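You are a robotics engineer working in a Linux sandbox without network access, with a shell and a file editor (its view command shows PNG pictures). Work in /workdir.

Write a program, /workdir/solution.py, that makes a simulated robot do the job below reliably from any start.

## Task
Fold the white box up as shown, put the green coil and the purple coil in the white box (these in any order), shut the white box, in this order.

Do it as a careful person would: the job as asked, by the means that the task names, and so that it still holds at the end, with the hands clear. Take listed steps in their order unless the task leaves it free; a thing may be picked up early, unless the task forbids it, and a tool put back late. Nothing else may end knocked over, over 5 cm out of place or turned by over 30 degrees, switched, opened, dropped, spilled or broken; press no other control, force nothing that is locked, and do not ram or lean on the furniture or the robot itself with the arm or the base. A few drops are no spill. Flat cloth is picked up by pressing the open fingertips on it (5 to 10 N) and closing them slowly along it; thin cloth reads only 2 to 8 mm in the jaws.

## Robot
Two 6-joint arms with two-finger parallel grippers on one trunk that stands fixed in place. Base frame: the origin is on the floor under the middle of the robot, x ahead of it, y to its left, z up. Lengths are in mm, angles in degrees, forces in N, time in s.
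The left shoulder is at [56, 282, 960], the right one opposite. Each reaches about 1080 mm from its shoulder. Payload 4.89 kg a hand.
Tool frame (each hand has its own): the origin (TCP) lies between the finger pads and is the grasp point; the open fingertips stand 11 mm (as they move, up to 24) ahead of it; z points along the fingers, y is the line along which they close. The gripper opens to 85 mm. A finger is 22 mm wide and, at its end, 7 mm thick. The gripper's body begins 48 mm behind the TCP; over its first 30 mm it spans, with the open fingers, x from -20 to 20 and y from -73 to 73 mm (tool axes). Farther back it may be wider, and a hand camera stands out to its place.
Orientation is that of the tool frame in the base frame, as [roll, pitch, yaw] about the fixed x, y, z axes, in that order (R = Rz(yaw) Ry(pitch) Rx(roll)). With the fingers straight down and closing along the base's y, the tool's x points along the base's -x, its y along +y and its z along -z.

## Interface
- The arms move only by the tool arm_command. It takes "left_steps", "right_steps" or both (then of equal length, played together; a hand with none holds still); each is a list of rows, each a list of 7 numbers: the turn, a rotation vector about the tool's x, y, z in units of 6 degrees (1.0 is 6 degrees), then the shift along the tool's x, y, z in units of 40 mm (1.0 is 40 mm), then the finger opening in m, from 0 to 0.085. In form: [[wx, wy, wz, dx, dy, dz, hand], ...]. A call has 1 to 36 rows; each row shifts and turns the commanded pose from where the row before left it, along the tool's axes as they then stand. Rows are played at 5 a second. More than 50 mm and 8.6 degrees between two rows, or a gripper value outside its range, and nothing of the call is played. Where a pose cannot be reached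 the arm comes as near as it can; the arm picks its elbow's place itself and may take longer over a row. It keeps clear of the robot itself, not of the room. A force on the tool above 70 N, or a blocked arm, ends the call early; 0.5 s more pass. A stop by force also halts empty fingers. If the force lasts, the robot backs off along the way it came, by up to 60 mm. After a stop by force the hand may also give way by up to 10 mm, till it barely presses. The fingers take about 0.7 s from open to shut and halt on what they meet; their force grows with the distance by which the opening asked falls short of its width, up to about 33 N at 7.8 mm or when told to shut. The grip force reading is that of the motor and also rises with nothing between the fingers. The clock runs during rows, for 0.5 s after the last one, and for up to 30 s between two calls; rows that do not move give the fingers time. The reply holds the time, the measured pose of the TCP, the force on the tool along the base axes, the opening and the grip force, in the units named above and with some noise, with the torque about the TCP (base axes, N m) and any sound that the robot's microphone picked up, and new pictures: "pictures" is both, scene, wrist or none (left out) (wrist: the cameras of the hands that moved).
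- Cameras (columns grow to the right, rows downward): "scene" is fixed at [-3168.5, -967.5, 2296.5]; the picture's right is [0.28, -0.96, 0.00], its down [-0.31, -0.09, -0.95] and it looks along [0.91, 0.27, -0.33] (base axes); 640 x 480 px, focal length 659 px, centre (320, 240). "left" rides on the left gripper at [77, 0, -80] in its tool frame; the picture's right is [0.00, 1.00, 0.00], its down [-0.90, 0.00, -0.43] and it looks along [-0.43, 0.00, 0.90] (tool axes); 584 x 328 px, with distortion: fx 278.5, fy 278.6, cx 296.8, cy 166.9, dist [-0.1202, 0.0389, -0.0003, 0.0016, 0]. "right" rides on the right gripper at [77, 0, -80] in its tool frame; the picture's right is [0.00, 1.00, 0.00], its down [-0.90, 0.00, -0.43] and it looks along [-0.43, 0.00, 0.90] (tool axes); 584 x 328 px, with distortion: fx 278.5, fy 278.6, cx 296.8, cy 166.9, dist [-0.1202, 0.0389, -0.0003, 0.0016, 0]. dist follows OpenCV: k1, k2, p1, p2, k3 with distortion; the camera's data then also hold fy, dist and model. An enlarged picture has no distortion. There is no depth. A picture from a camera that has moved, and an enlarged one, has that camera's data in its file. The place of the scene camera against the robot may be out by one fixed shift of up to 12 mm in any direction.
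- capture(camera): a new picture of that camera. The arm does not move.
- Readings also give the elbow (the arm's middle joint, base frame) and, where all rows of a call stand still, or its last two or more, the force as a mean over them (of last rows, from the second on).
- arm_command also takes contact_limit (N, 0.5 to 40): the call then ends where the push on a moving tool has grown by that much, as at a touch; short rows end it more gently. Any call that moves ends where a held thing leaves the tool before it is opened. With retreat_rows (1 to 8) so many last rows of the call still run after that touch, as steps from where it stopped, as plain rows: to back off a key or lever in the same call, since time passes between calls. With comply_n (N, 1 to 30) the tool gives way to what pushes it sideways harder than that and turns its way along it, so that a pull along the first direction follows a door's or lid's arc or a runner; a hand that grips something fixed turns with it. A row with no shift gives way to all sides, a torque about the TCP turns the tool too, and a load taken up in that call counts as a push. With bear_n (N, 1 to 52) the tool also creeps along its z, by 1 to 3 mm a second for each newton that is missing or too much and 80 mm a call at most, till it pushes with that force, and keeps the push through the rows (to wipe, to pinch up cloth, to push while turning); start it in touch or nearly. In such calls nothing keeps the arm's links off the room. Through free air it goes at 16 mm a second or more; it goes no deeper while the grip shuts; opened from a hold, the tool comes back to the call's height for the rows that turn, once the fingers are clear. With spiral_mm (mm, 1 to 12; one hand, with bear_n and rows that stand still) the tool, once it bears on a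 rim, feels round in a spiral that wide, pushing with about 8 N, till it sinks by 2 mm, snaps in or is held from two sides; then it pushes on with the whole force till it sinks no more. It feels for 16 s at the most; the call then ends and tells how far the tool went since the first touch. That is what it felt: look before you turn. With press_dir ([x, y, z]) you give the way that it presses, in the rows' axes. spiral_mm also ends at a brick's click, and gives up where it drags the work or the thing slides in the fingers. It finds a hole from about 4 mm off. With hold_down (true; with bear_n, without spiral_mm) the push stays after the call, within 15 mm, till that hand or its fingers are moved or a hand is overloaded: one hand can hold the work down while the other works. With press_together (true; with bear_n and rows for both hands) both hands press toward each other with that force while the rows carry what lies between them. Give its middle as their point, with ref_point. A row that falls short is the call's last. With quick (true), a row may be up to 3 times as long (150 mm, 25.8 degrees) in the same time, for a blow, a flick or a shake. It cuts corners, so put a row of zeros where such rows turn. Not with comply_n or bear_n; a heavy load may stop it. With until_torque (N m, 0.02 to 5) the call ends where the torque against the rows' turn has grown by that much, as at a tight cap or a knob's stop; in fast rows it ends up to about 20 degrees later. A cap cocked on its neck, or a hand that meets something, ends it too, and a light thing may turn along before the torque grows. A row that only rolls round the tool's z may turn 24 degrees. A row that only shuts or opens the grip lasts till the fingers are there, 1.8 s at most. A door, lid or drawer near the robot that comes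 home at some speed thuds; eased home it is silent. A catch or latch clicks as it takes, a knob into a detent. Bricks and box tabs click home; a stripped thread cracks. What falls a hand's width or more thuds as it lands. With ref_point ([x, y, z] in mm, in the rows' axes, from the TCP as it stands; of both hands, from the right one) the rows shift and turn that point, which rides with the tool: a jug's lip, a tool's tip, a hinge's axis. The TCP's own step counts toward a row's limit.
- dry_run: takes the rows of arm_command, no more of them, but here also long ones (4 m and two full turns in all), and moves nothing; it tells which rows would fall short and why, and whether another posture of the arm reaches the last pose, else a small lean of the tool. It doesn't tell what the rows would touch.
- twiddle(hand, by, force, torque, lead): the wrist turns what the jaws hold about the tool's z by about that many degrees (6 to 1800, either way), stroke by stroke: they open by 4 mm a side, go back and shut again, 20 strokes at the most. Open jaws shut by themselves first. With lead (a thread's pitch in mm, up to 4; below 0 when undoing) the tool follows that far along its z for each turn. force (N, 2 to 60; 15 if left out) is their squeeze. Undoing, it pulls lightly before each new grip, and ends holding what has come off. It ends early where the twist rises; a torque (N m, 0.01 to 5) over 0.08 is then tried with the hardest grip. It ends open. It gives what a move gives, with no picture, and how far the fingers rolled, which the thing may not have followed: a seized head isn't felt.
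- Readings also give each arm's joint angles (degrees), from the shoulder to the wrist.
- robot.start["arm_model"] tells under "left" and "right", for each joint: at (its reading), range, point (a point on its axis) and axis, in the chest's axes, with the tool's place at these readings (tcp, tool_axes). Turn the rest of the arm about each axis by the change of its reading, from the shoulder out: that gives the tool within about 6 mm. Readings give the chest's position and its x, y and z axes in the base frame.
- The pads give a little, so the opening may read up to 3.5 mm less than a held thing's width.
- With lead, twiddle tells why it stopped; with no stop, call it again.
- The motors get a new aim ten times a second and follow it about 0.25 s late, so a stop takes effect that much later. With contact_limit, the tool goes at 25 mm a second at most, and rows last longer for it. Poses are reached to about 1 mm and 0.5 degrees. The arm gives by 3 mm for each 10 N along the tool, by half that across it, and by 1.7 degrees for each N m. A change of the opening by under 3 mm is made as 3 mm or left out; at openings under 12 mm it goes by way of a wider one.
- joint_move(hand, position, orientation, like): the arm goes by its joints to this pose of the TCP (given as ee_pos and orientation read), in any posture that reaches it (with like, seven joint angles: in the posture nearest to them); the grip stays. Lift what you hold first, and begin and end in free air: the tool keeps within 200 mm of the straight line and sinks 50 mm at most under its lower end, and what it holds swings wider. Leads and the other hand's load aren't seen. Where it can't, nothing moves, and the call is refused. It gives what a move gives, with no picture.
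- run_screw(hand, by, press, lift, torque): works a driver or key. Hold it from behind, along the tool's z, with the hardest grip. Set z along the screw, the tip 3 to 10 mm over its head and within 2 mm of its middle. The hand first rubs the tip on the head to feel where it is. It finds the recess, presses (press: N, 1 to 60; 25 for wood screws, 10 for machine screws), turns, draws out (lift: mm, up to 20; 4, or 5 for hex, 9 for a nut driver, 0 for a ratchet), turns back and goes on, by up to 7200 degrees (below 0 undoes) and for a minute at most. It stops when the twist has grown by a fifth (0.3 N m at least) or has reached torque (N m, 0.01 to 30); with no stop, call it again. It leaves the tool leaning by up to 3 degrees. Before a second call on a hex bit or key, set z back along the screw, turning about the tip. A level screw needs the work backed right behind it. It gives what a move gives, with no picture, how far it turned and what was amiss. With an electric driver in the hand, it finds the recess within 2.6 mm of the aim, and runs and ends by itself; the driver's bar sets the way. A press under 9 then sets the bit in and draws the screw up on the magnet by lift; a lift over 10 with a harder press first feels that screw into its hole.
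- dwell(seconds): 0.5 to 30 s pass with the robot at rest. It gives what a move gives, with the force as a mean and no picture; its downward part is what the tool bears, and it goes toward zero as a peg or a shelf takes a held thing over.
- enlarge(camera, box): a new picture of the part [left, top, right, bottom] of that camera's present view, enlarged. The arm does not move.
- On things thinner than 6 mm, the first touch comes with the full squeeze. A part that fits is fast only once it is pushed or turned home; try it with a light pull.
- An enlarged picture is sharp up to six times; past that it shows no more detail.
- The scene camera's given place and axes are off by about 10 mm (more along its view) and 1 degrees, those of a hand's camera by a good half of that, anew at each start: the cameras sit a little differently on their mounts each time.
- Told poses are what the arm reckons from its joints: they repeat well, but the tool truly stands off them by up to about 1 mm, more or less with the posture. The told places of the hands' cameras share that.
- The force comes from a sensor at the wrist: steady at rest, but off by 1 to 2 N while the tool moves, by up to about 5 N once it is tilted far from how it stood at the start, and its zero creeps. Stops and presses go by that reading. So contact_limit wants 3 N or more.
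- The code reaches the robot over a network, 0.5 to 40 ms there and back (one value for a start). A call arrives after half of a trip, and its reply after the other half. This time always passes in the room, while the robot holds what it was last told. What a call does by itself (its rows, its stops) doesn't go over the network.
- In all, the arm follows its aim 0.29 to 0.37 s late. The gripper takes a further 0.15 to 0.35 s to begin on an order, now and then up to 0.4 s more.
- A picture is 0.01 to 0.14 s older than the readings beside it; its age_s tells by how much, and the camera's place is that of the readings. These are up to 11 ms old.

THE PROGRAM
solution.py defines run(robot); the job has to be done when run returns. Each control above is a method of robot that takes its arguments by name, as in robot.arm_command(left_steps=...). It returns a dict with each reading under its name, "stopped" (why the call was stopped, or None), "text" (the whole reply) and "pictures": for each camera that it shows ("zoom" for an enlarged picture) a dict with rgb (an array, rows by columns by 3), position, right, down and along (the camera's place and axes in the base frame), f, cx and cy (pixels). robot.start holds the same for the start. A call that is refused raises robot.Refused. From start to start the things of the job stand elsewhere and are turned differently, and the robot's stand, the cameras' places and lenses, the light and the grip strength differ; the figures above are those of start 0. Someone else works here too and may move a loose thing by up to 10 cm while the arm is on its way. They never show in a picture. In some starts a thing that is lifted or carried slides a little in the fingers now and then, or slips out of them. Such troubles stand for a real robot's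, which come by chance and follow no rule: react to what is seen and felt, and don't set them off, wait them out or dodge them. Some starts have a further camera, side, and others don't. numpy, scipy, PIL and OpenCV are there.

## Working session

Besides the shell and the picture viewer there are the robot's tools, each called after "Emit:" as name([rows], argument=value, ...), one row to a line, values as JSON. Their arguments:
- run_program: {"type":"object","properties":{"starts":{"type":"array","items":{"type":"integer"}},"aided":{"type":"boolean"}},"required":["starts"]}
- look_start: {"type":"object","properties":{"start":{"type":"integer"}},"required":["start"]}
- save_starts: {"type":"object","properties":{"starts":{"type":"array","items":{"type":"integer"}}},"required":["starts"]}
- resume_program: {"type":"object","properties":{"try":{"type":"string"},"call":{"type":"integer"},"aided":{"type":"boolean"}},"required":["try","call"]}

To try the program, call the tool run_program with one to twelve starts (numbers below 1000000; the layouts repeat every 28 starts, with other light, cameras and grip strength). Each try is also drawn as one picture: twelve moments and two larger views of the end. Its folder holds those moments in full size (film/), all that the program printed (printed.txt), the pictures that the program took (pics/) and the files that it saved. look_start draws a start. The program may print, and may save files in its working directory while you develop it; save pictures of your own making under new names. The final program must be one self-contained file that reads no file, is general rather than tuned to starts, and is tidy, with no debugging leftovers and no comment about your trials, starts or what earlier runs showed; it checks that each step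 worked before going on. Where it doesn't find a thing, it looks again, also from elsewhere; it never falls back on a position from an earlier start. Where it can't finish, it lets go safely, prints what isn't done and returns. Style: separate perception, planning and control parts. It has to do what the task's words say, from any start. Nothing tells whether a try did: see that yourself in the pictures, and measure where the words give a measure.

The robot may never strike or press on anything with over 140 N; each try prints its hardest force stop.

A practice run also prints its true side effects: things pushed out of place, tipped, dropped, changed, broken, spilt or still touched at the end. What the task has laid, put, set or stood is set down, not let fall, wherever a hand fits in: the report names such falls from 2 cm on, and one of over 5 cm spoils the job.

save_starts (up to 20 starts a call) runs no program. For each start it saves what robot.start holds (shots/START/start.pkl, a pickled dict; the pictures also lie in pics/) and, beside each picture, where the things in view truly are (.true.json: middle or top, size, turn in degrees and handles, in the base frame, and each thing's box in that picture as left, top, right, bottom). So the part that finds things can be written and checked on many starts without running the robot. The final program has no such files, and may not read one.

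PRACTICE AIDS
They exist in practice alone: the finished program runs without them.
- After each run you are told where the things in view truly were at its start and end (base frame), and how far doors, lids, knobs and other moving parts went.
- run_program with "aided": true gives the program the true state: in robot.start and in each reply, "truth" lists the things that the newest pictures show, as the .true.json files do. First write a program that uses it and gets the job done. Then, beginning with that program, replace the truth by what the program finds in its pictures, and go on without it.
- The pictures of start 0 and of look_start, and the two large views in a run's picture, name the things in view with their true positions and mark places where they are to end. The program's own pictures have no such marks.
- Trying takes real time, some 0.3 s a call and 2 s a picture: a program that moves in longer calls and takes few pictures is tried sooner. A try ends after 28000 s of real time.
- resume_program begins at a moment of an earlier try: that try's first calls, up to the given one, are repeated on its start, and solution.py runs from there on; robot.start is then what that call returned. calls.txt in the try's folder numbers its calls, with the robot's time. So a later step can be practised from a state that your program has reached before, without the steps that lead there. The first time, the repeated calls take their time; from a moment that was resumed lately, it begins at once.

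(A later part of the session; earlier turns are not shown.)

```bash
cd /workdir && cat src/d_planning.py src/e_skills.py
```

```text
# ---------------------------------------------------------------- planning

UPRIGHT_REACH = 905  # from an arm's base, with the fingers straight down at the table
PIVOT = 50  # v of the point by which the box is slid and about which it is turned


def working_place(edge, height):
    """Where both arms reach all round the box while its near panels jut over the table's edge."""
    y = 100
    return BoxFrame(edge[0] + edge[1] * y + 55, y, height, 0)


def is_at(box, goal, distance, angle):
    return level_distance(box.at(0, PIVOT), goal.at(0, PIVOT)) < distance and abs(box.yaw - goal.yaw) < angle


def box_about(pivot, yaw):
    return BoxFrame(*(pivot - turn(Z, yaw) @ (PIVOT * Y)), yaw)


def sliding_route(box, goal):
    """The box's places on its way to a goal: it is first slid there and then turned."""
    start, end = box.at(0, PIVOT), goal.at(0, PIVOT)
    return ([box_about(pivot, box.yaw) for pivot in np.linspace(start, end, 12)]
            + [box_about(end, yaw) for yaw in np.linspace(box.yaw, goal.yaw, 24)])


def next_swing(box):
    """How to turn the box toward yaw 0 by the end that points away from the robot: the hand, its v, the yaw reached."""
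    end = 1 if box.yaw < 0 else -1
    bearing = box.yaw + 90 * end  # of that end; each hand keeps to its side
    hand = "left" if bearing > -27 else "right"
    last = max(90 * end, -32) if hand == "left" else min(90 * end, -22)
    return hand, PIVOT + 170 * end, last - 90 * end


def in_the_way(point, route, extra=0):
    """Whether a coil there is swept by the blank on its route, or by the hands at work at its end."""
    def near(box, margin):
        u, v, _ = box.local(point)
        return abs(u) < 128 + margin and abs(v - BLANK_MIDDLE) < 250 + margin

    return any(near(box, 50 + extra) for box in route) or near(route[-1], 85 + extra)


def spot_aside(coil, others, hand, route, edge, is_bare):
    """The nearest free spot to which a hand can bring a coil and where the right hand can take it from above."""
    spots = [vec(edge[0] + x, y, coil[2]) for x in range(50, 301, 15) for y in range(-215, 100, 15)]
    for spot in sorted(spots, key=lambda each: level_distance(each, coil)):
        if (all(level_distance(spot, ARM_BASES[each]) < UPRIGHT_REACH - 15 for each in (hand, "right"))
                and all(level_distance(spot, other) > 110 for other in others)
                and not in_the_way(spot, route, 10)
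                and (level_distance(spot, coil) < 80 or is_bare(spot))):
            return spot
    raise Failure("there is no free spot for a coil")


def coil_grasp(coil, others, box, walls):
    """The hand and tool axes with which to take a coil, and by how much the hand has to lean to reach it."""
    def lean_needed(hand):
        distance = level_distance(coil, ARM_BASES[hand])
        return next((lean for lean in (0, 10, 20, 30, 40)
                     if distance < UPRIGHT_REACH + 242 * sin(lean) - 100 * (1 - cos(lean))), 45 + distance / 1e4)

    hand = "right" if lean_needed("right") <= lean_needed("left") + 10 else "left"
    lean, inward = int(lean_needed(hand)), (ARM_BASES[hand] - coil) * (1, 1, 0)
    if lean:
        return hand, tool_axes(leaning(inward, lean), inward), lean

    def room(yaw):
        """The gap between the open fingers and what is nearest to them, as far as it matters."""
        fingers = [coil + side * 49 * turn(Z, yaw) @ Y for side in (1, -1)]
        gaps = [level_distance(finger, other) - COIL_WIDTH / 2 for finger in fingers for other in others]
        gaps += [abs(abs(box.local(finger)[:2]).max() - 74) - 5 for finger in fingers if walls]
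        return min([25, *gaps])

    return hand, turn(Z, max((0, 30, -30, 60, -60, 90, -90), key=room)) @ DOWN, 0


def place_in_box(box, others):
    """The place on the box's floor that is farthest from what is in it already."""
    places = [box.at(u, 3, 3) for u in (32, -32)]
    return max(places, key=lambda place: min([200, *[level_distance(place, other) for other in others]]))


def is_in_box(box, coil):
    return abs(box.local(coil)[:2]).max() < 55

# ------------------------------------------------------------------ skills

CLEAR = 120  # TCP height over the table at which a hand passes over the open box
CLAMP_U = -28  # where along the front wall the right hand works
ASIDE = {"left": vec(540, 450, 0), "right": vec(500, -340, 0)}


class Hands:
    """Moves that all handgrips share. self.box is where the box was last seen."""

    def __init__(self, arms):
        self.arms, self.box = arms, None

    def lift_clear(self, hand, height=CLEAR):
        self.arms.rise(hand, self.box.origin[2] + height)

    def park(self, hand):
        pose = Pose(ASIDE[hand] + (self.box.origin[2] + 260) * Z, DOWN, 85)
        if level_distance(self.arms.pose(hand).p, pose.p) > 5:
            self.lift_clear(hand, 230)
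            self.arms.go(hand, pose)

    def park_both(self):
        for hand in self.highest_first():
            self.park(hand)

    def highest_first(self):
        return sorted(HANDS, key=lambda hand: -self.arms.pose(hand).p[2])

    def withdraw(self, hand):
        """Takes a hand away from wherever it was stopped; a coil in its jaws is first set down."""
        arms = self.arms
        arms.resync(hand)
        if arms.aim[hand].grip == 0 and arms.opening(hand) > 0.6 * COIL_WIDTH:
            arms.move(hand, shifted(arms.aim[hand], -100 * Z), contact_limit=5, step=5)
        if arms.opening(hand) > 2:
            arms.move(hand, arms.aim[hand]._replace(grip=min(arms.opening(hand) + 18, 85)), settle=3)
        self.park(hand)

    def come_down(self, hand, pose, height=CLEAR):
        """Crosses over at a safe height and comes straight down to a pose, feeling for anything in the way."""
        arms, table = self.arms, self.box.origin[2]
        self.lift_clear(hand, height)
        above = shifted(pose, max(0, table + height - pose.p[2]) * Z)
        start = arms.aim[hand].p
        arms.arrive(hand, shifted(above, (start - above.p) * (0.35, 0.35, start[2] > above.p[2])), above)
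        arms.go(hand, pose, contact_limit=12)

    def hold_down(self, hand, u, v, newtons=35, side=None):
        """Pins the card to the table with the shut fingers, leaning out of the other hand's way."""
        if side is None:
            side = self.box.V if hand == "left" else -self.box.V
        self.come_down(hand, tips_at(self.box.at(u, v, 14), tool_axes(leaning(side, 32), side - Z)))
        self.arms.press(hand, newtons, keep=True)

    def drag(self, hand, v, route, newtons=14):
        """Takes the point v of the box along a route, by the friction of the shut fingertips."""
        poses = [tips_at(box.at(0, v, 9), DOWN) for box in route]
        self.come_down(hand, poses[0])
        self.arms.press(hand, newtons)
        sink = (self.arms.aim[hand].p - poses[0].p) * Z
        self.arms.press(hand, newtons, *[shifted(pose, sink) for pose in poses], step=8, settle=2)
        self.lift_clear(hand)
        self.box = route[-1]

    def slide(self, pivot):
        self.park("right")
        self.drag("left", PIVOT, [self.box, box_about(pivot, self.box.yaw)])

    def swing(self, hand, v, yaw):
        """Turns the box by one end while the other hand holds its pivot."""
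        box, holder = self.box, other_hand(hand)
        self.park_both()
        self.hold_down(holder, 0, PIVOT, 7, vec(-0.4, 1 if holder == "left" else -1, 0))
        steps = 2 + int(abs(yaw - box.yaw) / 2.5)
        self.drag(hand, v, [box_about(box.at(0, PIVOT), each) for each in np.linspace(box.yaw, yaw, steps)], 22)
        self.park_both()

    def lift_edge(self, hand, hinge, outward, length, R, on_table):
        """Presses the shut fingers' side on a flat panel's edge and swings it up by friction.

        Returns the hinge as the touch has placed it and the height of the fingertips.
        """
        arms, beside = self.arms, self.beside(hinge, outward, R)
        self.come_down(hand, beside(length + 8, 6))
        if on_table:
            arms.move(hand, beside(length + 8, -6), contact_limit=4, step=1.5)
        else:
            arms.go(hand, beside(length + 8, -3), settle=2)
        zero = arms.force(hand) @ outward
        if not arms.move(hand, shifted(arms.aim[hand], -20 * outward), contact_limit=4, step=2):
            raise Failure("no card edge where one should be")
        sag = 0.45 * (outward @ X) + 0.1  # a push along x also makes the arm give upward
        for _ in range(4):
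            missing = 14 - (arms.force(hand) @ outward - zero)
            if missing < 2:
                break
            arms.go(hand, shifted(arms.aim[hand], -missing / 2.6 * (outward + sag * Z)), step=2.5, settle=2)
        start, edge = arms.aim[hand], arms.pose(hand).p
        radius = length - (edge - start.p) @ outward - 1
        arms.go(hand, *[shifted(start, outward * (radius * cos(a) - radius - 1) + Z * radius * sin(a))
                        for a in range(4, 49, 4)])
        return hinge + outward * ((edge - beside(length, 0).p) @ outward), arms.aim[hand].p[2] - beside(0, 0).p[2]

    @staticmethod
    def beside(hinge, outward, R):
        """Poses of the upright shut fingers, by the gap from a hinge to their side and the height of their tips."""
        return lambda gap, height: tips_at(hinge + outward * (gap + 11) + height * Z, R)

    def fold(self, hand, hinge, outward, length, angle, R, now=0, on_table=True):
        """Folds a panel over from the angle at which it stands now, and lets the crease set."""
        arms, lever = self.arms, length - 10
        if now < 30:
            hinge, lowest = self.lift_edge(hand, hinge, outward, length, R, on_table)
        else:
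            lowest = length * sin(min(now, 62)) - 12
            self.come_down(hand, self.beside(hinge, outward, R)(length + 8, lowest))
        beside = self.beside(hinge, outward, R)

        def pushing(a):
            if a <= 90:
                return beside(length * cos(a) + 1.5 * sin(a), max(lowest, length * sin(a) - 8.5))
            return beside(lever * cos(a) + 1.5 * sin(a), 1.5 + lever * sin(a) - 1.5 * cos(a))

        arms.go(hand, *map(pushing, np.linspace(62, angle, 14)))
        arms.wait(8)
        arms.go(hand, *map(pushing, np.linspace(angle, 70, 8)))
        self.lift_clear(hand)

    def clamp_pose(self, grip):
        """The jaws astride the finished front wall, with the hand leaning toward the robot."""
        box = self.box
        return tips_at(box.at(CLAMP_U, -73.1, 33), tool_axes(leaning(-box.U, 50), -box.U - Z))._replace(grip=grip)

    def clamp_front(self):
        self.come_down("right", self.clamp_pose(30))
        self.arms.set_grip("right", 0)
        if not 6 < self.arms.opening("right") < 13:
            raise Failure("the front wall is not in the jaws")

    def unclamp_front(self):
        arms = self.arms
        arms.set_grip("right", 30)
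        arms.go("right", shifted(arms.aim["right"], -70 * arms.aim["right"].R[:, 2]))


class TraySkills(Hands):
    """Handgrips that make the tray."""

    def fold_side(self, which, angle, now):
        box, a = self.box, SIGNS[which]
        self.fold("left", box.at(a * 76.5, 35), a * box.U, 51, angle, DOWN, now, on_table=a > 0)

    def fold_ear(self, hand, which, end, side, angle):
        """Sweeps an ear of a side that stands at an angle round into the box."""
        box, a, b = self.box, SIGNS[which], SIGNS[end]
        up, inward = box.way(a * cos(side), 0, sin(side)), box.way(-a * sin(side), 0, cos(side))

        def pushing(ear):
            along, normal = b * box.V * cos(ear) + inward * sin(ear), b * box.V * sin(ear) - inward * cos(ear)
            R = tool_axes(-Z - normal * np.interp(ear, [60, 120], [0, 0.14]), -box.U)
            thickness = 1.5 - (FINGER_HULL @ R.T @ normal).min()
            return tips_at(box.at(a * 76.5, b * 73.2, 1.5) + 13 * up + 42 * along + thickness * normal, R)

        self.come_down(hand, pushing(-45))
        self.arms.go(hand, *map(pushing, np.linspace(-45, angle, 22)), settle=2)
        self.arms.go(hand, *map(pushing, np.linspace(angle, 60, 10)))
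        self.lift_clear(hand)

    def on_inner_wall(self, wall, roll, along):
        """A point on the inner wall's outer face and its normal, by the front wall's angle and the roll over its top."""
        way = lambda a: self.box.way(0, -cos(a), sin(a))
        normal = way(wall + roll - 90)
        return (self.box.at(0, -76.5, 1.5) + 51.2 * way(wall) + 6.8 * way(wall + roll / 2)
                + along * way(wall + roll) + 1.5 * normal), normal

    def raise_front(self, hand):
        """Creases the front wall and the inner wall so that they stay up far enough to get behind them."""
        arms, box = self.arms, self.box
        self.lift_edge(hand, box.at(0, -131.2), -box.V, 51.5, tool_axes(-Z, -box.V), on_table=True)
        arms.go(hand, shifted(arms.aim[hand], 10 * Z), shifted(arms.aim[hand], 18 * Z - 25 * box.V), step=5)
        R = tool_axes(leaning(-box.V, 15), -box.V)

        def pushing(wall, roll):
            if wall + roll < 75:
                point = self.on_inner_wall(wall, roll, 48.1)[0] + 13 * R[:, 2]
            else:
                point = self.on_inner_wall(wall, roll, 36)[0]
            point[2] = max(point[2], box.origin[2] + 7)
            return tips_at(point + 11 * R[:, 0], R)

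        arms.go(hand, shifted(pushing(0, 10), -12 * box.V))
        arms.go(hand, *[pushing(0, roll) for roll in range(10, 43, 8)],
                *[pushing(wall, 42) for wall in np.linspace(5, 92, 18)], pushing(92, 51), pushing(92, 60), settle=3)
        arms.go(hand, *[pushing(*angles) for angles in np.linspace((92, 60), (25, 10), 12)])

    def hold_back_ears(self, hand):
        """Holds the box by the tops of its back ears, and draws these together to stand the sides upright."""
        arms, box = self.arms, self.box
        self.come_down(hand, tips_at(box.at(0, 76, 64), tool_axes(-Z, box.V), 85))
        arms.press(hand, 8)
        arms.press(hand, 20, arms.aim[hand]._replace(grip=74), settle=8, keep=True)

    def rolling(self, wall, roll, grip=None):
        """The inner finger against the inner wall while the outer finger backs the front wall."""
        box = self.box
        lean = min(35, (180 - roll) / 2)
        R, inward = tool_axes(leaning(-box.V, lean), -box.U), box.way(0, cos(lean), sin(lean))
        point, normal = self.on_inner_wall(wall, roll, np.interp(roll, [90, 150], [35, 32]))
        point += CLAMP_U * box.U
        tip = point - min((inward * y - R[:, 2] * z for y, z in FINGER_SIDE), key=lambda corner: corner @ normal)
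        grip = grip or (box.local(tip)[1] + 78) / cos(lean)
        return tips_at(tip - inward * grip / 2, R, grip)

    def tip_front_over(self, hand):
        """Stands the front wall up and tips the inner wall in over the front ears."""
        wide = self.rolling(90, 90).grip
        start = self.rolling(26, 5, wide)
        self.come_down(hand, shifted(start, -60 * start.R[:, 2]))
        self.arms.go(hand, *[self.rolling(*angles, wide) for angles in np.linspace((26, 5), (90, 30), 12)],
                     *[self.rolling(90, roll, wide) for roll in range(35, 91, 5)], settle=2)
        self.arms.go(hand, *[self.rolling(90, roll) for roll in range(94, 111, 4)])

    def catch_front(self, hand):
        """Gets the jaws round a front wall that was rolled before and has sprung back."""
        end = self.rolling(90, 110)
        inward = end.R[:, 1] * np.sign(end.R[:, 1] @ self.box.V)
        outer_tip = end.p + end.R[:, 2] * finger_reach(end.grip) - inward * end.grip / 2
        closing = [tips_at(outer_tip + inward * grip / 2, end.R, grip) for grip in np.linspace(85, end.grip, 8)]
        self.come_down(hand, shifted(closing[0], -55 * self.box.V))
        self.arms.go(hand, *closing, step=6, settle=2)

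    def roll_front(self, hand):
        """Rolls the inner wall down over the front ears, till it and the front wall are between the jaws."""
        for rolls in (range(114, 131, 4), range(134, 151, 4), range(153, 166, 3), range(168, 177, 2)):
            self.arms.go(hand, *[self.rolling(90, roll) for roll in rolls], settle=2)

    def bear_on_top(self, hand, newtons):
        """Pushes straight down, with no push to the side, till the hand bears with a force or something clicks."""
        arms = self.arms
        for _ in range(12):
            force = arms.force(hand)
            if force[2] > newtons - 2 or self.is_locked():
                return
            down = min((newtons - force[2]) / 2.3, 6)
            aside = force / 4 + (force[2] > 3) * 0.2 * down * unit(ARM_BASES[hand] - arms.aim[hand].p * (1, 1, 0))
            if arms.move(hand, shifted(arms.aim[hand], aside * (1, 1, 0) - down * Z), step=3, settle=2):
                return

    def lock_front(self):
        """Drives the inner wall's tabs home: the right jaws bring them over their slots, the left hand presses."""
        arms, box = self.arms, self.box
        arms.set_grip("right", 18)
        arms.go("right", self.clamp_pose(18), settle=2)
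        for u in (20, 35, 12, 28):
            for _ in range(3):
                arms.set_grip("right", 0)
                if arms.opening("right") < 10:
                    break
                arms.set_grip("right", 15)
            above = tips_at(box.at(u, -69, 64), tool_axes(-Z, box.V))
            self.come_down("left", above, 100)
            self.bear_on_top("left", 42)
            arms.move("right", arms.aim["right"]._replace(grip=14), settle=3)
            self.bear_on_top("left", 64)
            arms.go("left", above)
            if self.is_locked():
                return
        raise Failure("the tabs did not click home")

    def is_locked(self):
        return "click" in self.arms.sounds


class LidSkills(Hands):
    """Handgrips on the lid."""

    def fold_flap(self, angle, now):
        box = self.box
        self.fold("left", box.at(0, 270.5), box.V, 42.5, angle, tool_axes(-Z, box.V), now)

    def fold_wing(self, which, angle, now):
        box, a = self.box, SIGNS[which]
        self.fold("left", box.at(a * 72, 222), a * box.U, 43, angle, DOWN, now, on_table=a > 0)

    def on_lid(self, wall, lid, along, inward, u=0):
        """A point on the lid when the back wall and the lid are folded by these angles."""
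        box = self.box
        way = lambda a: box.way(0, cos(a), sin(a))
        return box.at(u, 76.5, 1.5) + 51.2 * way(wall) + along * way(wall + lid) + inward * way(wall + lid + 90)

    def raise_lid(self, hand):
        """Stands the back wall and the lid up by the far wing and lets the crease set."""
        arms, box = self.arms, self.box

        def holding(wall, grip=0, back=0):
            lengthwise, inward = box.way(0, cos(wall), sin(wall)), box.way(0, -sin(wall), cos(wall))
            wing = inward * cos(7) - box.U * sin(7)
            R = tool_axes(-wing * cos(50) - lengthwise * sin(50), lengthwise)
            return Pose(self.on_lid(wall, 0, 85, 0, 72) + 22 * wing - R[:, 2] * (12 + back), R, grip)

        self.come_down(hand, holding(0, 26, 50))
        arms.go(hand, holding(0, 26), contact_limit=12)
        arms.set_grip(hand, 0)
        arms.go(hand, *map(holding, np.linspace(6, 90, 15)))
        arms.wait(6)
        arms.go(hand, *map(holding, np.linspace(84, 48, 7)))
        arms.set_grip(hand, 26)
        arms.go(hand, holding(48, 26, 70))

    def behind_lid(self, point, lean, grip=0):
        """The hand leaning back, with the tip of its front finger's pad on a point."""
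        box = self.box
        R = tool_axes(leaning(box.V, lean), -box.U)
        return tips_at(point + grip / 2 * box.way(0, cos(lean), -sin(lean)), R, grip)

    def pushing_lid(self, wall, lid, along, grip=0, lean=25):
        """The front finger against the outside of the lid, or against its free end while it leans far back."""
        slope = 180 - wall - lid - lean
        if slope > 90:
            R = self.behind_lid(self.box.origin, lean).R
            back = self.box.way(0, cos(lean), -sin(lean))
            return self.behind_lid(self.on_lid(wall, lid, 143, 0) + (143 - along) * R[:, 2] + 14.5 * back, lean)
        bulge = max(y * sin(slope) - z * cos(slope) for y, z in FINGER_SIDE)
        return self.behind_lid(self.on_lid(wall, lid, along, -1.5 - bulge), lean, grip)

    def straddling(self, lid):
        """The open hand with one fingertip behind the back wall and the other on the lid."""
        slope, grip = 90 - lid, np.interp(lid, [52, 70, 90], [80, 74, 68])
        lean = slope + np.degrees(np.arcsin((1.5 - 2.5 * sin(slope) + 14 * cos(slope)) / grip))
        return self.behind_lid(self.box.at(0, 79, 38.7) - grip * self.box.way(0, cos(lean), -sin(lean)), lean, grip)

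    def in_front(self, point):
        """The shut fingers, leaning forward, against a point from the front."""
        return touching(point, -self.box.V, tool_axes(leaning(-self.box.V, 55), -self.box.U))

    def on_flap(self, lid, flap):
        along, outward = (self.box.way(0, cos(90 + lid + a), sin(90 + lid + a)) for a in (flap, flap - 90))
        return self.in_front(self.on_lid(90, lid, 143, 0) + 26 * along + 1.5 * outward)

    def bring_lid_over(self, wall, lid):
        """Pushes the lid up and over the clamped tray, and ends astride the lid and the back wall."""
        arms, wall, lid = self.arms, min(wall, 90) - 12, np.clip(lid, 0, 52)
        stations = [(max(a, wall), max(b, lid)) for a, b in ((0, 0), (60, 3), (85, 8), (90, 35), (90, 52))]
        self.come_down("left", self.pushing_lid(*stations[0], 124), 210)
        arms.go("left", *[self.pushing_lid(*angles, 124) for a, b in zip(stations, stations[1:])
                          for angles in np.linspace(a, b, 6)[1:]], settle=2)
        arms.go("left", self.pushing_lid(90, 52, 67), step=10)
        arms.go("left", *[self.pushing_lid(90, 52, 67, grip) for grip in range(8, 81, 8)], settle=3)
        arms.go("left", self.pushing_lid(90, 52, 68, 80, 38), self.straddling(52), self.straddling(54), settle=2)

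    def tuck_flap(self):
        """The left hand lowers the lid while the right hand steers the flap in behind the front wall."""
        arms, box = self.arms, self.box
        front = lambda v, w: self.in_front(box.at(0, v, w))
        arms.go("right", shifted(arms.aim["right"], -100 * box.V))
        arms.arrive("right", front(-115, 28))
        arms.go("right", front(-78, 28), step=6, settle=2)
        arms.go("left", *map(self.straddling, (58, 64, 70)), settle=2)
        arms.go("right", front(-100, 28), front(-100, 85), self.on_flap(70, 55))
        arms.go("right", *[self.on_flap(70, flap) for flap in range(62, 111, 6)], settle=2)
        arms.go("right", self.on_flap(73, 113), settle=2)
        for lid in (76, 83):
            arms.go("left", self.straddling(lid), settle=2)
        arms.go("right", front(-100, 70), front(-160, 70))
        for lid in (86, 90, 91):
            arms.go("left", self.straddling(lid), settle=2)
        arms.wait(6)
        arms.go("left", shifted(arms.aim["left"], 15 * Z + 3 * box.V), step=4)


class CoilSkills(Hands):
    """Handgrips on a coil. Its place is the point of the floor under its middle."""

    CARRY = 66  # height at which a coil passes over the walls

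    @staticmethod
    def around(place, R, grip=85):
        """The hand with the lowest corner of its pads just above the floor when they are shut on the coil."""
        lowest = (finger_reach(COIL_WIDTH) * R[2, 2] - 11 * abs(R[2, 0])) * Z
        ahead = 8 * R[:, 2] * (1, 1, 0)
        return Pose(place + 3 * Z - lowest - ahead, R, grip)

    def hover_over(self, hand, place, R):
        self.come_down(hand, shifted(self.around(place, R), 105 * Z), 130)

    def holds_coil(self, hand):
        return self.arms.opening(hand) > 0.6 * COIL_WIDTH

    def sink_over(self, hand, place, R):
        """Lowers the open jaws round a coil. Returns whether they met nothing."""
        pose = self.around(place, R)
        self.arms.go(hand, shifted(pose, 60 * Z), settle=1)
        return not self.arms.move(hand, pose, contact_limit=8)

    def carry_coil(self, hand, place, R):
        """Grips the coil between the open jaws, brings it to a place and sets it down there by touch."""
        arms, pose = self.arms, self.around(place, R, 0)
        arms.set_grip(hand, 0)
        if not self.holds_coil(hand):
            raise Failure("the jaws shut on nothing")
        height = self.box.origin[2] + self.CARRY - place[2]
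        arms.go(hand, shifted(arms.aim[hand], (pose.p[2] + height - arms.aim[hand].p[2]) * Z))
        if self.holds_coil(hand):
            arms.go(hand, shifted(pose, height * Z), settle=1)
        if self.holds_coil(hand):
            arms.move(hand, shifted(pose, -6 * Z), contact_limit=5, step=5)
        if not self.holds_coil(hand):
            raise Failure("the coil slipped out of the jaws")
        if arms.pose(hand).p[2] > pose.p[2] + 18:
            raise Failure("the coil came down on something")
        arms.set_grip(hand, 70)
        self.lift_clear(hand, 130)


class Skills(TraySkills, LidSkills, CoilSkills):
    """All handgrips."""
```

```bash
cd /workdir && cat src/f_job.py; cat mk.sh last.sh; cat dev/ed.py; ls dev
```

```text
# --------------------------------------------------------------------- job

TRIES = 4
SURVEY_POINTS = (((600, 230), (600, -150)), ((680, 330), (680, -50)), ((520, 130), (520, -250)))
GOOD_SUPPORT = 0.65  # share of the box's silhouette that the picture has to bear out


class Scene:
    """What is known of the table, the box and the coils, and the looks that keep it up to date."""

    def __init__(self, arms, skills):
        self.arms, self.skills, self.eyes = arms, skills, Eyes(arms)
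        self.folds, self.unsure, self.coils = {}, set(), {}
        self.edge, self.overview = None, []

    @property
    def box(self):
        return self.skills.box

    def survey(self):
        """Finds the flat blank, the table's edge and the coils."""
        height = max(self.arms.pose(hand).p[2] for hand in HANDS) + 120
        for points in SURVEY_POINTS:
            for hand, point in zip(HANDS, points):
                self.arms.rise(hand, height)
                self.arms.go(hand, Pose(vec(*point, height), DOWN, 85), settle=2)
            self.overview = [self.eyes.take(hand) for hand in HANDS]
            self.skills.box = search_box(self.overview[0], {}, vec(800, 150), range(0, 360, 4), range(680, 801, 30))
            if self.study(self.overview):
                self.edge = find_table_edge(self.overview, self.box.origin[2])
                for colour in COIL_HUES:
                    self.search_coil(colour, self.overview[::-1])
                return
        raise Failure("the box was not found")

    def study(self, views=()):
        """Fits the flat blank, the table's height and the cameras' mounts to views from several sides."""
        views = list(views)
        for hand, other in zip(HANDS, HANDS[::-1]):
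            self.skills.park(other)
            views += [self.eyes.look(hand, self.box.at(0, BLANK_MIDDLE), yaw, tilt)
                      for yaw, tilt in ((65, 0), (0, 8), (-65, 0), (0, -25))]
        self.skills.park("right")
        sighting = fit_box(views, self.box, {}, calibrate=True)
        if sighting.support > GOOD_SUPPORT:
            self.skills.box, self.eyes.mounts = sighting.box, sighting.mounts
        return sighting.support > GOOD_SUPPORT

    def expect(self, *names, angle=None):
        """Has the next look measure these folds, which are about to change."""
        self.unsure.update(names)
        self.folds.update({name: self.folds.get(name, 0) if angle is None else angle for name in names})

    def watch(self, hand, v=40, tilt=18):
        """Looks at the box from above and updates its place and the folds that may have changed."""
        loose = [name for name in PANELS if name in self.unsure]
        for distance in (340, 430, 280):
            view = self.eyes.look(hand, self.box.at(0, v), tilt=tilt, distance=distance)
            box = self.box
            for _ in range(3):
                sighting = fit_box([view], box, self.folds, loose)
                if loose:
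                    sighting = fit_box([view], sighting.box, search_folds(view, sighting.box, self.folds, loose), loose)
                if sighting.support > GOOD_SUPPORT:
                    self.skills.box, self.folds, self.unsure = sighting.box, sighting.folds, set()
                    return view
                box = search_box(view, self.folds, box.origin, range(0, 360, 4), [box.origin[2]])
        raise Failure("the box was not found")

    def note_coil(self, view, colour):
        place = find_coil(view, colour, self.box.origin[2])
        if place is not None:
            self.coils[colour] = place + 3 * Z * is_in_box(self.box, place)
        return place is not None

    def search_coil(self, colour, views=()):
        if any(self.note_coil(view, colour) for view in views):
            return
        last = [("right", self.coils[colour][:2])] if colour in self.coils else []
        for hand, point in (*last, ("right", (780, -150)), ("right", (950, -50)), ("left", self.box.origin[:2]),
                            ("left", (950, 150)), ("left", (750, 350))):
            self.skills.park(other_hand(hand))
            if self.note_coil(self.eyes.look(hand, vec(*point, self.box.origin[2]), distance=400), colour):
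                return
        raise Failure(f"the {colour} coil was not found")

    def other_coils(self, colour):
        return [place for each, place in self.coils.items() if each != colour]


class Job:
    """The steps of the job. Each is checked, and tried again after a new look if it fails."""

    def __init__(self, robot):
        self.arms = Arms(robot)
        self.skills = Skills(self.arms)
        self.scene = Scene(self.arms, self.skills)
        self.pinned = None

    def steps(self):
        return [
            ("find the box and the coils", self.scene.survey),
            ("slide the blank into reach", self.lay_out),
            ("fold the far side", lambda: self.make_side("far")),
            ("fold the near side", lambda: self.make_side("near")),
            ("fold the back ears", lambda: self.make_ears("left", "back")),
            ("fold the front ears", lambda: self.make_ears("right", "front")),
            ("raise the front wall", self.raise_front),
            ("roll and lock the front wall", self.lock_front),
            ("fold the lid's flap", self.make_flap),
            ("fold the far wing", lambda: self.make_wing("far")),
            ("fold the near wing", lambda: self.make_wing("near")),
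            ("raise the lid", self.raise_lid),
            ("put the coils in the box", self.fill),
            ("shut the box", self.shut),
        ]

    def attempt(self, step):
        for tries_left in reversed(range(TRIES)):
            try:
                if tries_left < TRIES - 1:
                    self.recover()
                return step()
            except Failure as failure:
                if not tries_left:
                    raise
                print(f"Trying again: {failure}.")

    def recover(self):
        self.let_go()
        if self.scene.edge:
            self.scene.watch("left")
            self.slide_into_reach(25, 5)

    def let_go(self):
        """Sets down what is held and takes both hands away."""
        self.pinned = None
        if self.scene.box:
            for hand in self.skills.highest_first():
                self.skills.withdraw(hand)

    def pin(self, hand, u, v):
        """Has one hand hold the box down, and makes sure that it is where it was thought to be."""
        if self.pinned != (hand, u, v):
            if not self.pinned or self.pinned[0] != hand:
                self.skills.park_both()
            self.pinned, before = None, self.scene.box
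            self.skills.hold_down(hand, u, v)
            self.scene.watch(other_hand(hand), v + (70 if hand == "right" else -70))
            if not is_at(self.scene.box, before, 12, 5):
                raise Failure("the box has moved")
            self.pinned = hand, u, v

    # Laying out

    def slide_into_reach(self, distance, angle):
        scene, skills = self.scene, self.skills
        goal = working_place(scene.edge, scene.box.origin[2])
        for _ in range(10):
            if is_at(scene.box, goal, distance, angle):
                return
            route = sliding_route(scene.box, goal)
            blocking = [colour for colour in self.coils_by_distance()
                        if in_the_way(scene.coils[colour], route) and not self.is_packed(colour)]
            if blocking:
                self.move_aside(blocking[0], route)
            elif abs(scene.box.yaw) > angle and is_at(scene.box, goal, 20, 360):
                skills.swing(*next_swing(scene.box))
            else:
                skills.slide(goal.at(0, PIVOT))
            skills.park("right")
            scene.watch("left")
        raise Failure("the box does not slide into place")

    def lay_out(self):
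        self.slide_into_reach(7, 2.5)
        if not self.scene.study():
            raise Failure("the blank is not where it was left")
        route = [working_place(self.scene.edge, self.scene.box.origin[2])]
        for colour in self.coils_by_distance():
            self.scene.search_coil(colour)
            if in_the_way(self.scene.coils[colour], route, -5):
                self.move_aside(colour, route)

    # Folding

    def crease(self, name, fold, v, wanted, least):
        """Overfolds a panel till it springs back to no less than the least angle."""
        scene, angle = self.scene, wanted / 0.6
        tilt = 18 + 10 * name.startswith("near") - 8 * name.startswith("far")
        for _ in range(3):
            now = scene.folds.get(name, 0)
            scene.expect(name, angle=wanted)
            fold(angle, now)
            scene.watch("left", v, tilt)
            if scene.folds[name] >= least:
                return
            if scene.folds[name] > 30:
                angle = min(angle + (wanted - scene.folds[name]) / 0.6, 170)
        raise Failure(f"the {name} does not stay up")

    def make_side(self, which):
        self.pin("right", -12 * SIGNS[which], -20)
        self.crease(f"{which} side", lambda *angles: self.skills.fold_side(which, *angles), 50, 93, 76)

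    def make_ears(self, hand, end):
        scene = self.scene
        self.pin(other_hand(hand), 0, -20 * SIGNS[end])
        ears = {which: f"{which} {end} ear" for which in ("far", "near")}
        for which, ear in ears.items():
            if scene.folds.get(ear, 0) < 60:
                scene.expect(ear, angle=84)
                scene.expect(f"{which} side")
                self.skills.fold_ear(hand, which, end, scene.folds[f"{which} side"], 162)
        scene.watch(hand, 50 * SIGNS[end])
        if min(scene.folds[ear] for ear in ears.values()) < 60:
            raise Failure(f"a {end} ear is not folded in")

    def raise_front(self):
        scene = self.scene
        self.pin("left", 0, 20)
        if scene.folds.get("front wall", 0) < 30:
            scene.expect("front wall", angle=46)
            scene.expect("inner wall", angle=22)
            self.skills.raise_front("right")
            scene.watch("right", -50)
        if scene.folds["front wall"] < 30:
            raise Failure("the front wall does not stay up")

    def lock_front(self):
        scene, skills = self.scene, self.skills
        self.pinned = None
        if not skills.is_locked():
            rolled = scene.folds["inner wall"] > 45
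            scene.expect("near side", "far side", "front wall", "wall top", "inner wall")
            skills.park("right")
            skills.hold_back_ears("left")
            if rolled:
                skills.catch_front("right")
            else:
                skills.tip_front_over("right")
            scene.folds.update({"front wall": 52, "wall top": 40, "inner wall": 68})
            skills.roll_front("right")
            skills.lock_front()
            skills.lift_clear("left")
            skills.unclamp_front()
        scene.folds.update(dict.fromkeys(TRAY, 90))
        scene.unsure.clear()
        skills.park_both()
        scene.watch("left")

    def make_flap(self):
        self.pin("right", 0, 150)
        self.crease("flap", self.skills.fold_flap, 220, 73, 55)

    def make_wing(self, which):
        self.pin("right", 0, 150)
        self.crease(f"{which} wing", lambda *angles: self.skills.fold_wing(which, *angles), 220, 97, 89)

    def raise_lid(self):
        scene, skills = self.scene, self.skills
        self.pinned = None
        skills.park_both()
        scene.watch("left", 60)
        if scene.folds.get("back wall", 0) < 25:
            skills.park("left")
            skills.clamp_front()
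            scene.expect("back wall", angle=41)
            skills.raise_lid("left")
            skills.unclamp_front()
            skills.park_both()
            scene.watch("left", 60)
        if scene.folds["back wall"] < 25:
            raise Failure("the lid does not stay up")

    # Coils

    def coils_by_distance(self):
        return sorted(self.scene.coils, key=lambda colour: level_distance(self.scene.coils[colour], ARM_BASES["right"]))

    def is_packed(self, colour):
        return self.skills.is_locked() and is_in_box(self.scene.box, self.scene.coils[colour])

    def approach(self, colour):
        """Brings the open jaws round a coil, checking on the way that it is still where it was."""
        scene, skills = self.scene, self.skills

        def is_still_there(tolerance):
            before = scene.coils[colour]
            if not scene.note_coil(scene.eyes.take(hand), colour):
                skills.lift_clear(hand)
                scene.search_coil(colour)
                return False
            return level_distance(scene.coils[colour], before) < tolerance

        for _ in range(6):
            hand, R, lean = coil_grasp(scene.coils[colour], scene.other_coils(colour), scene.box, bool(scene.folds))
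            skills.park(other_hand(hand))
            skills.hover_over(hand, scene.coils[colour], R)
            if is_still_there(12) and skills.sink_over(hand, scene.coils[colour], R) and is_still_there(7):
                return hand, R, lean
        raise Failure(f"the {colour} coil does not stay in its place")

    def set_aside(self, colour, hand, R, route):
        """Takes the coil between the open jaws to where it is out of the way and within easy reach."""
        scene = self.scene
        spot = spot_aside(scene.coils[colour], scene.other_coils(colour), hand, route, scene.edge,
                          lambda point: is_bare_table(scene.overview, point, 40))
        self.skills.carry_coil(hand, spot, R)
        scene.coils[colour] = spot

    def move_aside(self, colour, route):
        hand, R, _ = self.approach(colour)
        self.set_aside(colour, hand, R, route)

    def pack(self, colour):
        scene = self.scene
        for _ in range(3):
            hand, R, lean = self.approach(colour)
            if hand == "right" and not lean:
                place = place_in_box(scene.box, scene.other_coils(colour))
                self.skills.carry_coil(hand, place, scene.box.axes @ DOWN)
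                scene.coils[colour] = place
                return
            self.set_aside(colour, hand, R, [scene.box])
        raise Failure(f"the {colour} coil stays out of reach")

    def fill(self):
        scene = self.scene
        for colour in self.coils_by_distance():
            if not self.is_packed(colour):
                self.pack(colour)
                self.skills.park("right")
                scene.expect("back wall")
                if not scene.note_coil(scene.watch("left", 20), colour) or not self.is_packed(colour):
                    scene.search_coil(colour)
                    raise Failure(f"the {colour} coil is not in the box")

    # Shutting

    def shut(self):
        scene, skills = self.scene, self.skills
        wall, lid = scene.folds["back wall"], scene.folds.get("lid", 0)
        skills.park("left")
        skills.clamp_front()
        scene.expect("back wall", "lid", angle=50)
        skills.bring_lid_over(wall, lid)
        skills.unclamp_front()
        skills.tuck_flap()
        skills.park("right")
        scene.expect("back wall", "lid", "flap", angle=90)
        scene.watch("left", 0, -15)
        if abs(scene.folds["back wall"] + scene.folds["lid"] - 180) > 10:
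            raise Failure("the lid sprang open")


def run(robot):
    job = Job(robot)
    steps = job.steps()
    for index, (_, step) in enumerate(steps):
        try:
            job.attempt(step)
        except (Failure, robot.Refused) as failure:
            print(f"Stopped: {failure}. Not done: " + "; ".join(name for name, _ in steps[index:]) + ".")
            break
    else:
        print("The box is folded, holds both coils and is shut.")
    job.let_go()
#!/bin/bash
# ./mk.sh [run step [last]]
cat src/*.py dev/model.py dev/clear.py dev/debug.py dev/e.py > solution.py
if [ -n "$1" ]; then read i n h < <(grep "^$2 " runs/$1*/states.txt); echo "FIRST[0]=$2; STATE[0]='$h'; LASTSTEP[0]=${3:-99}" >> solution.py; echo "resume $(basename runs/$1*) call $n"; fi
python3 -m py_compile solution.py
#!/bin/bash
d=$(ls -d runs/* | sort -V | tail -1); echo $d; grep -vE "^(rise|set_grip|${2:-zzz}):.*\] *$" $d/log.txt | cut -c1-${1:-170}
def sub(f,a,b):
    s=open(f).read(); assert s.count(a)==1,(f,a,s.count(a)); open(f,'w').write(s.replace(a,b))
def between(f,a,b,new):
    s=open(f).read(); assert s.count(a)==1,(f,a,s.count(a)); i=s.index(a); j=s.index(b,i); open(f,'w').write(s[:i]+new+s[j:])
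G,B,C,P,S,J=['/workdir/src/'+n+'.py' for n in 'a_geometry b_control c_perception d_planning e_skills f_job'.split()]
clear.py
debug.py
e.py
ed.py
mock.py
model.py
off.py
t1.py
t2.py
t3.py
t4.py
top.py
vw.py
```

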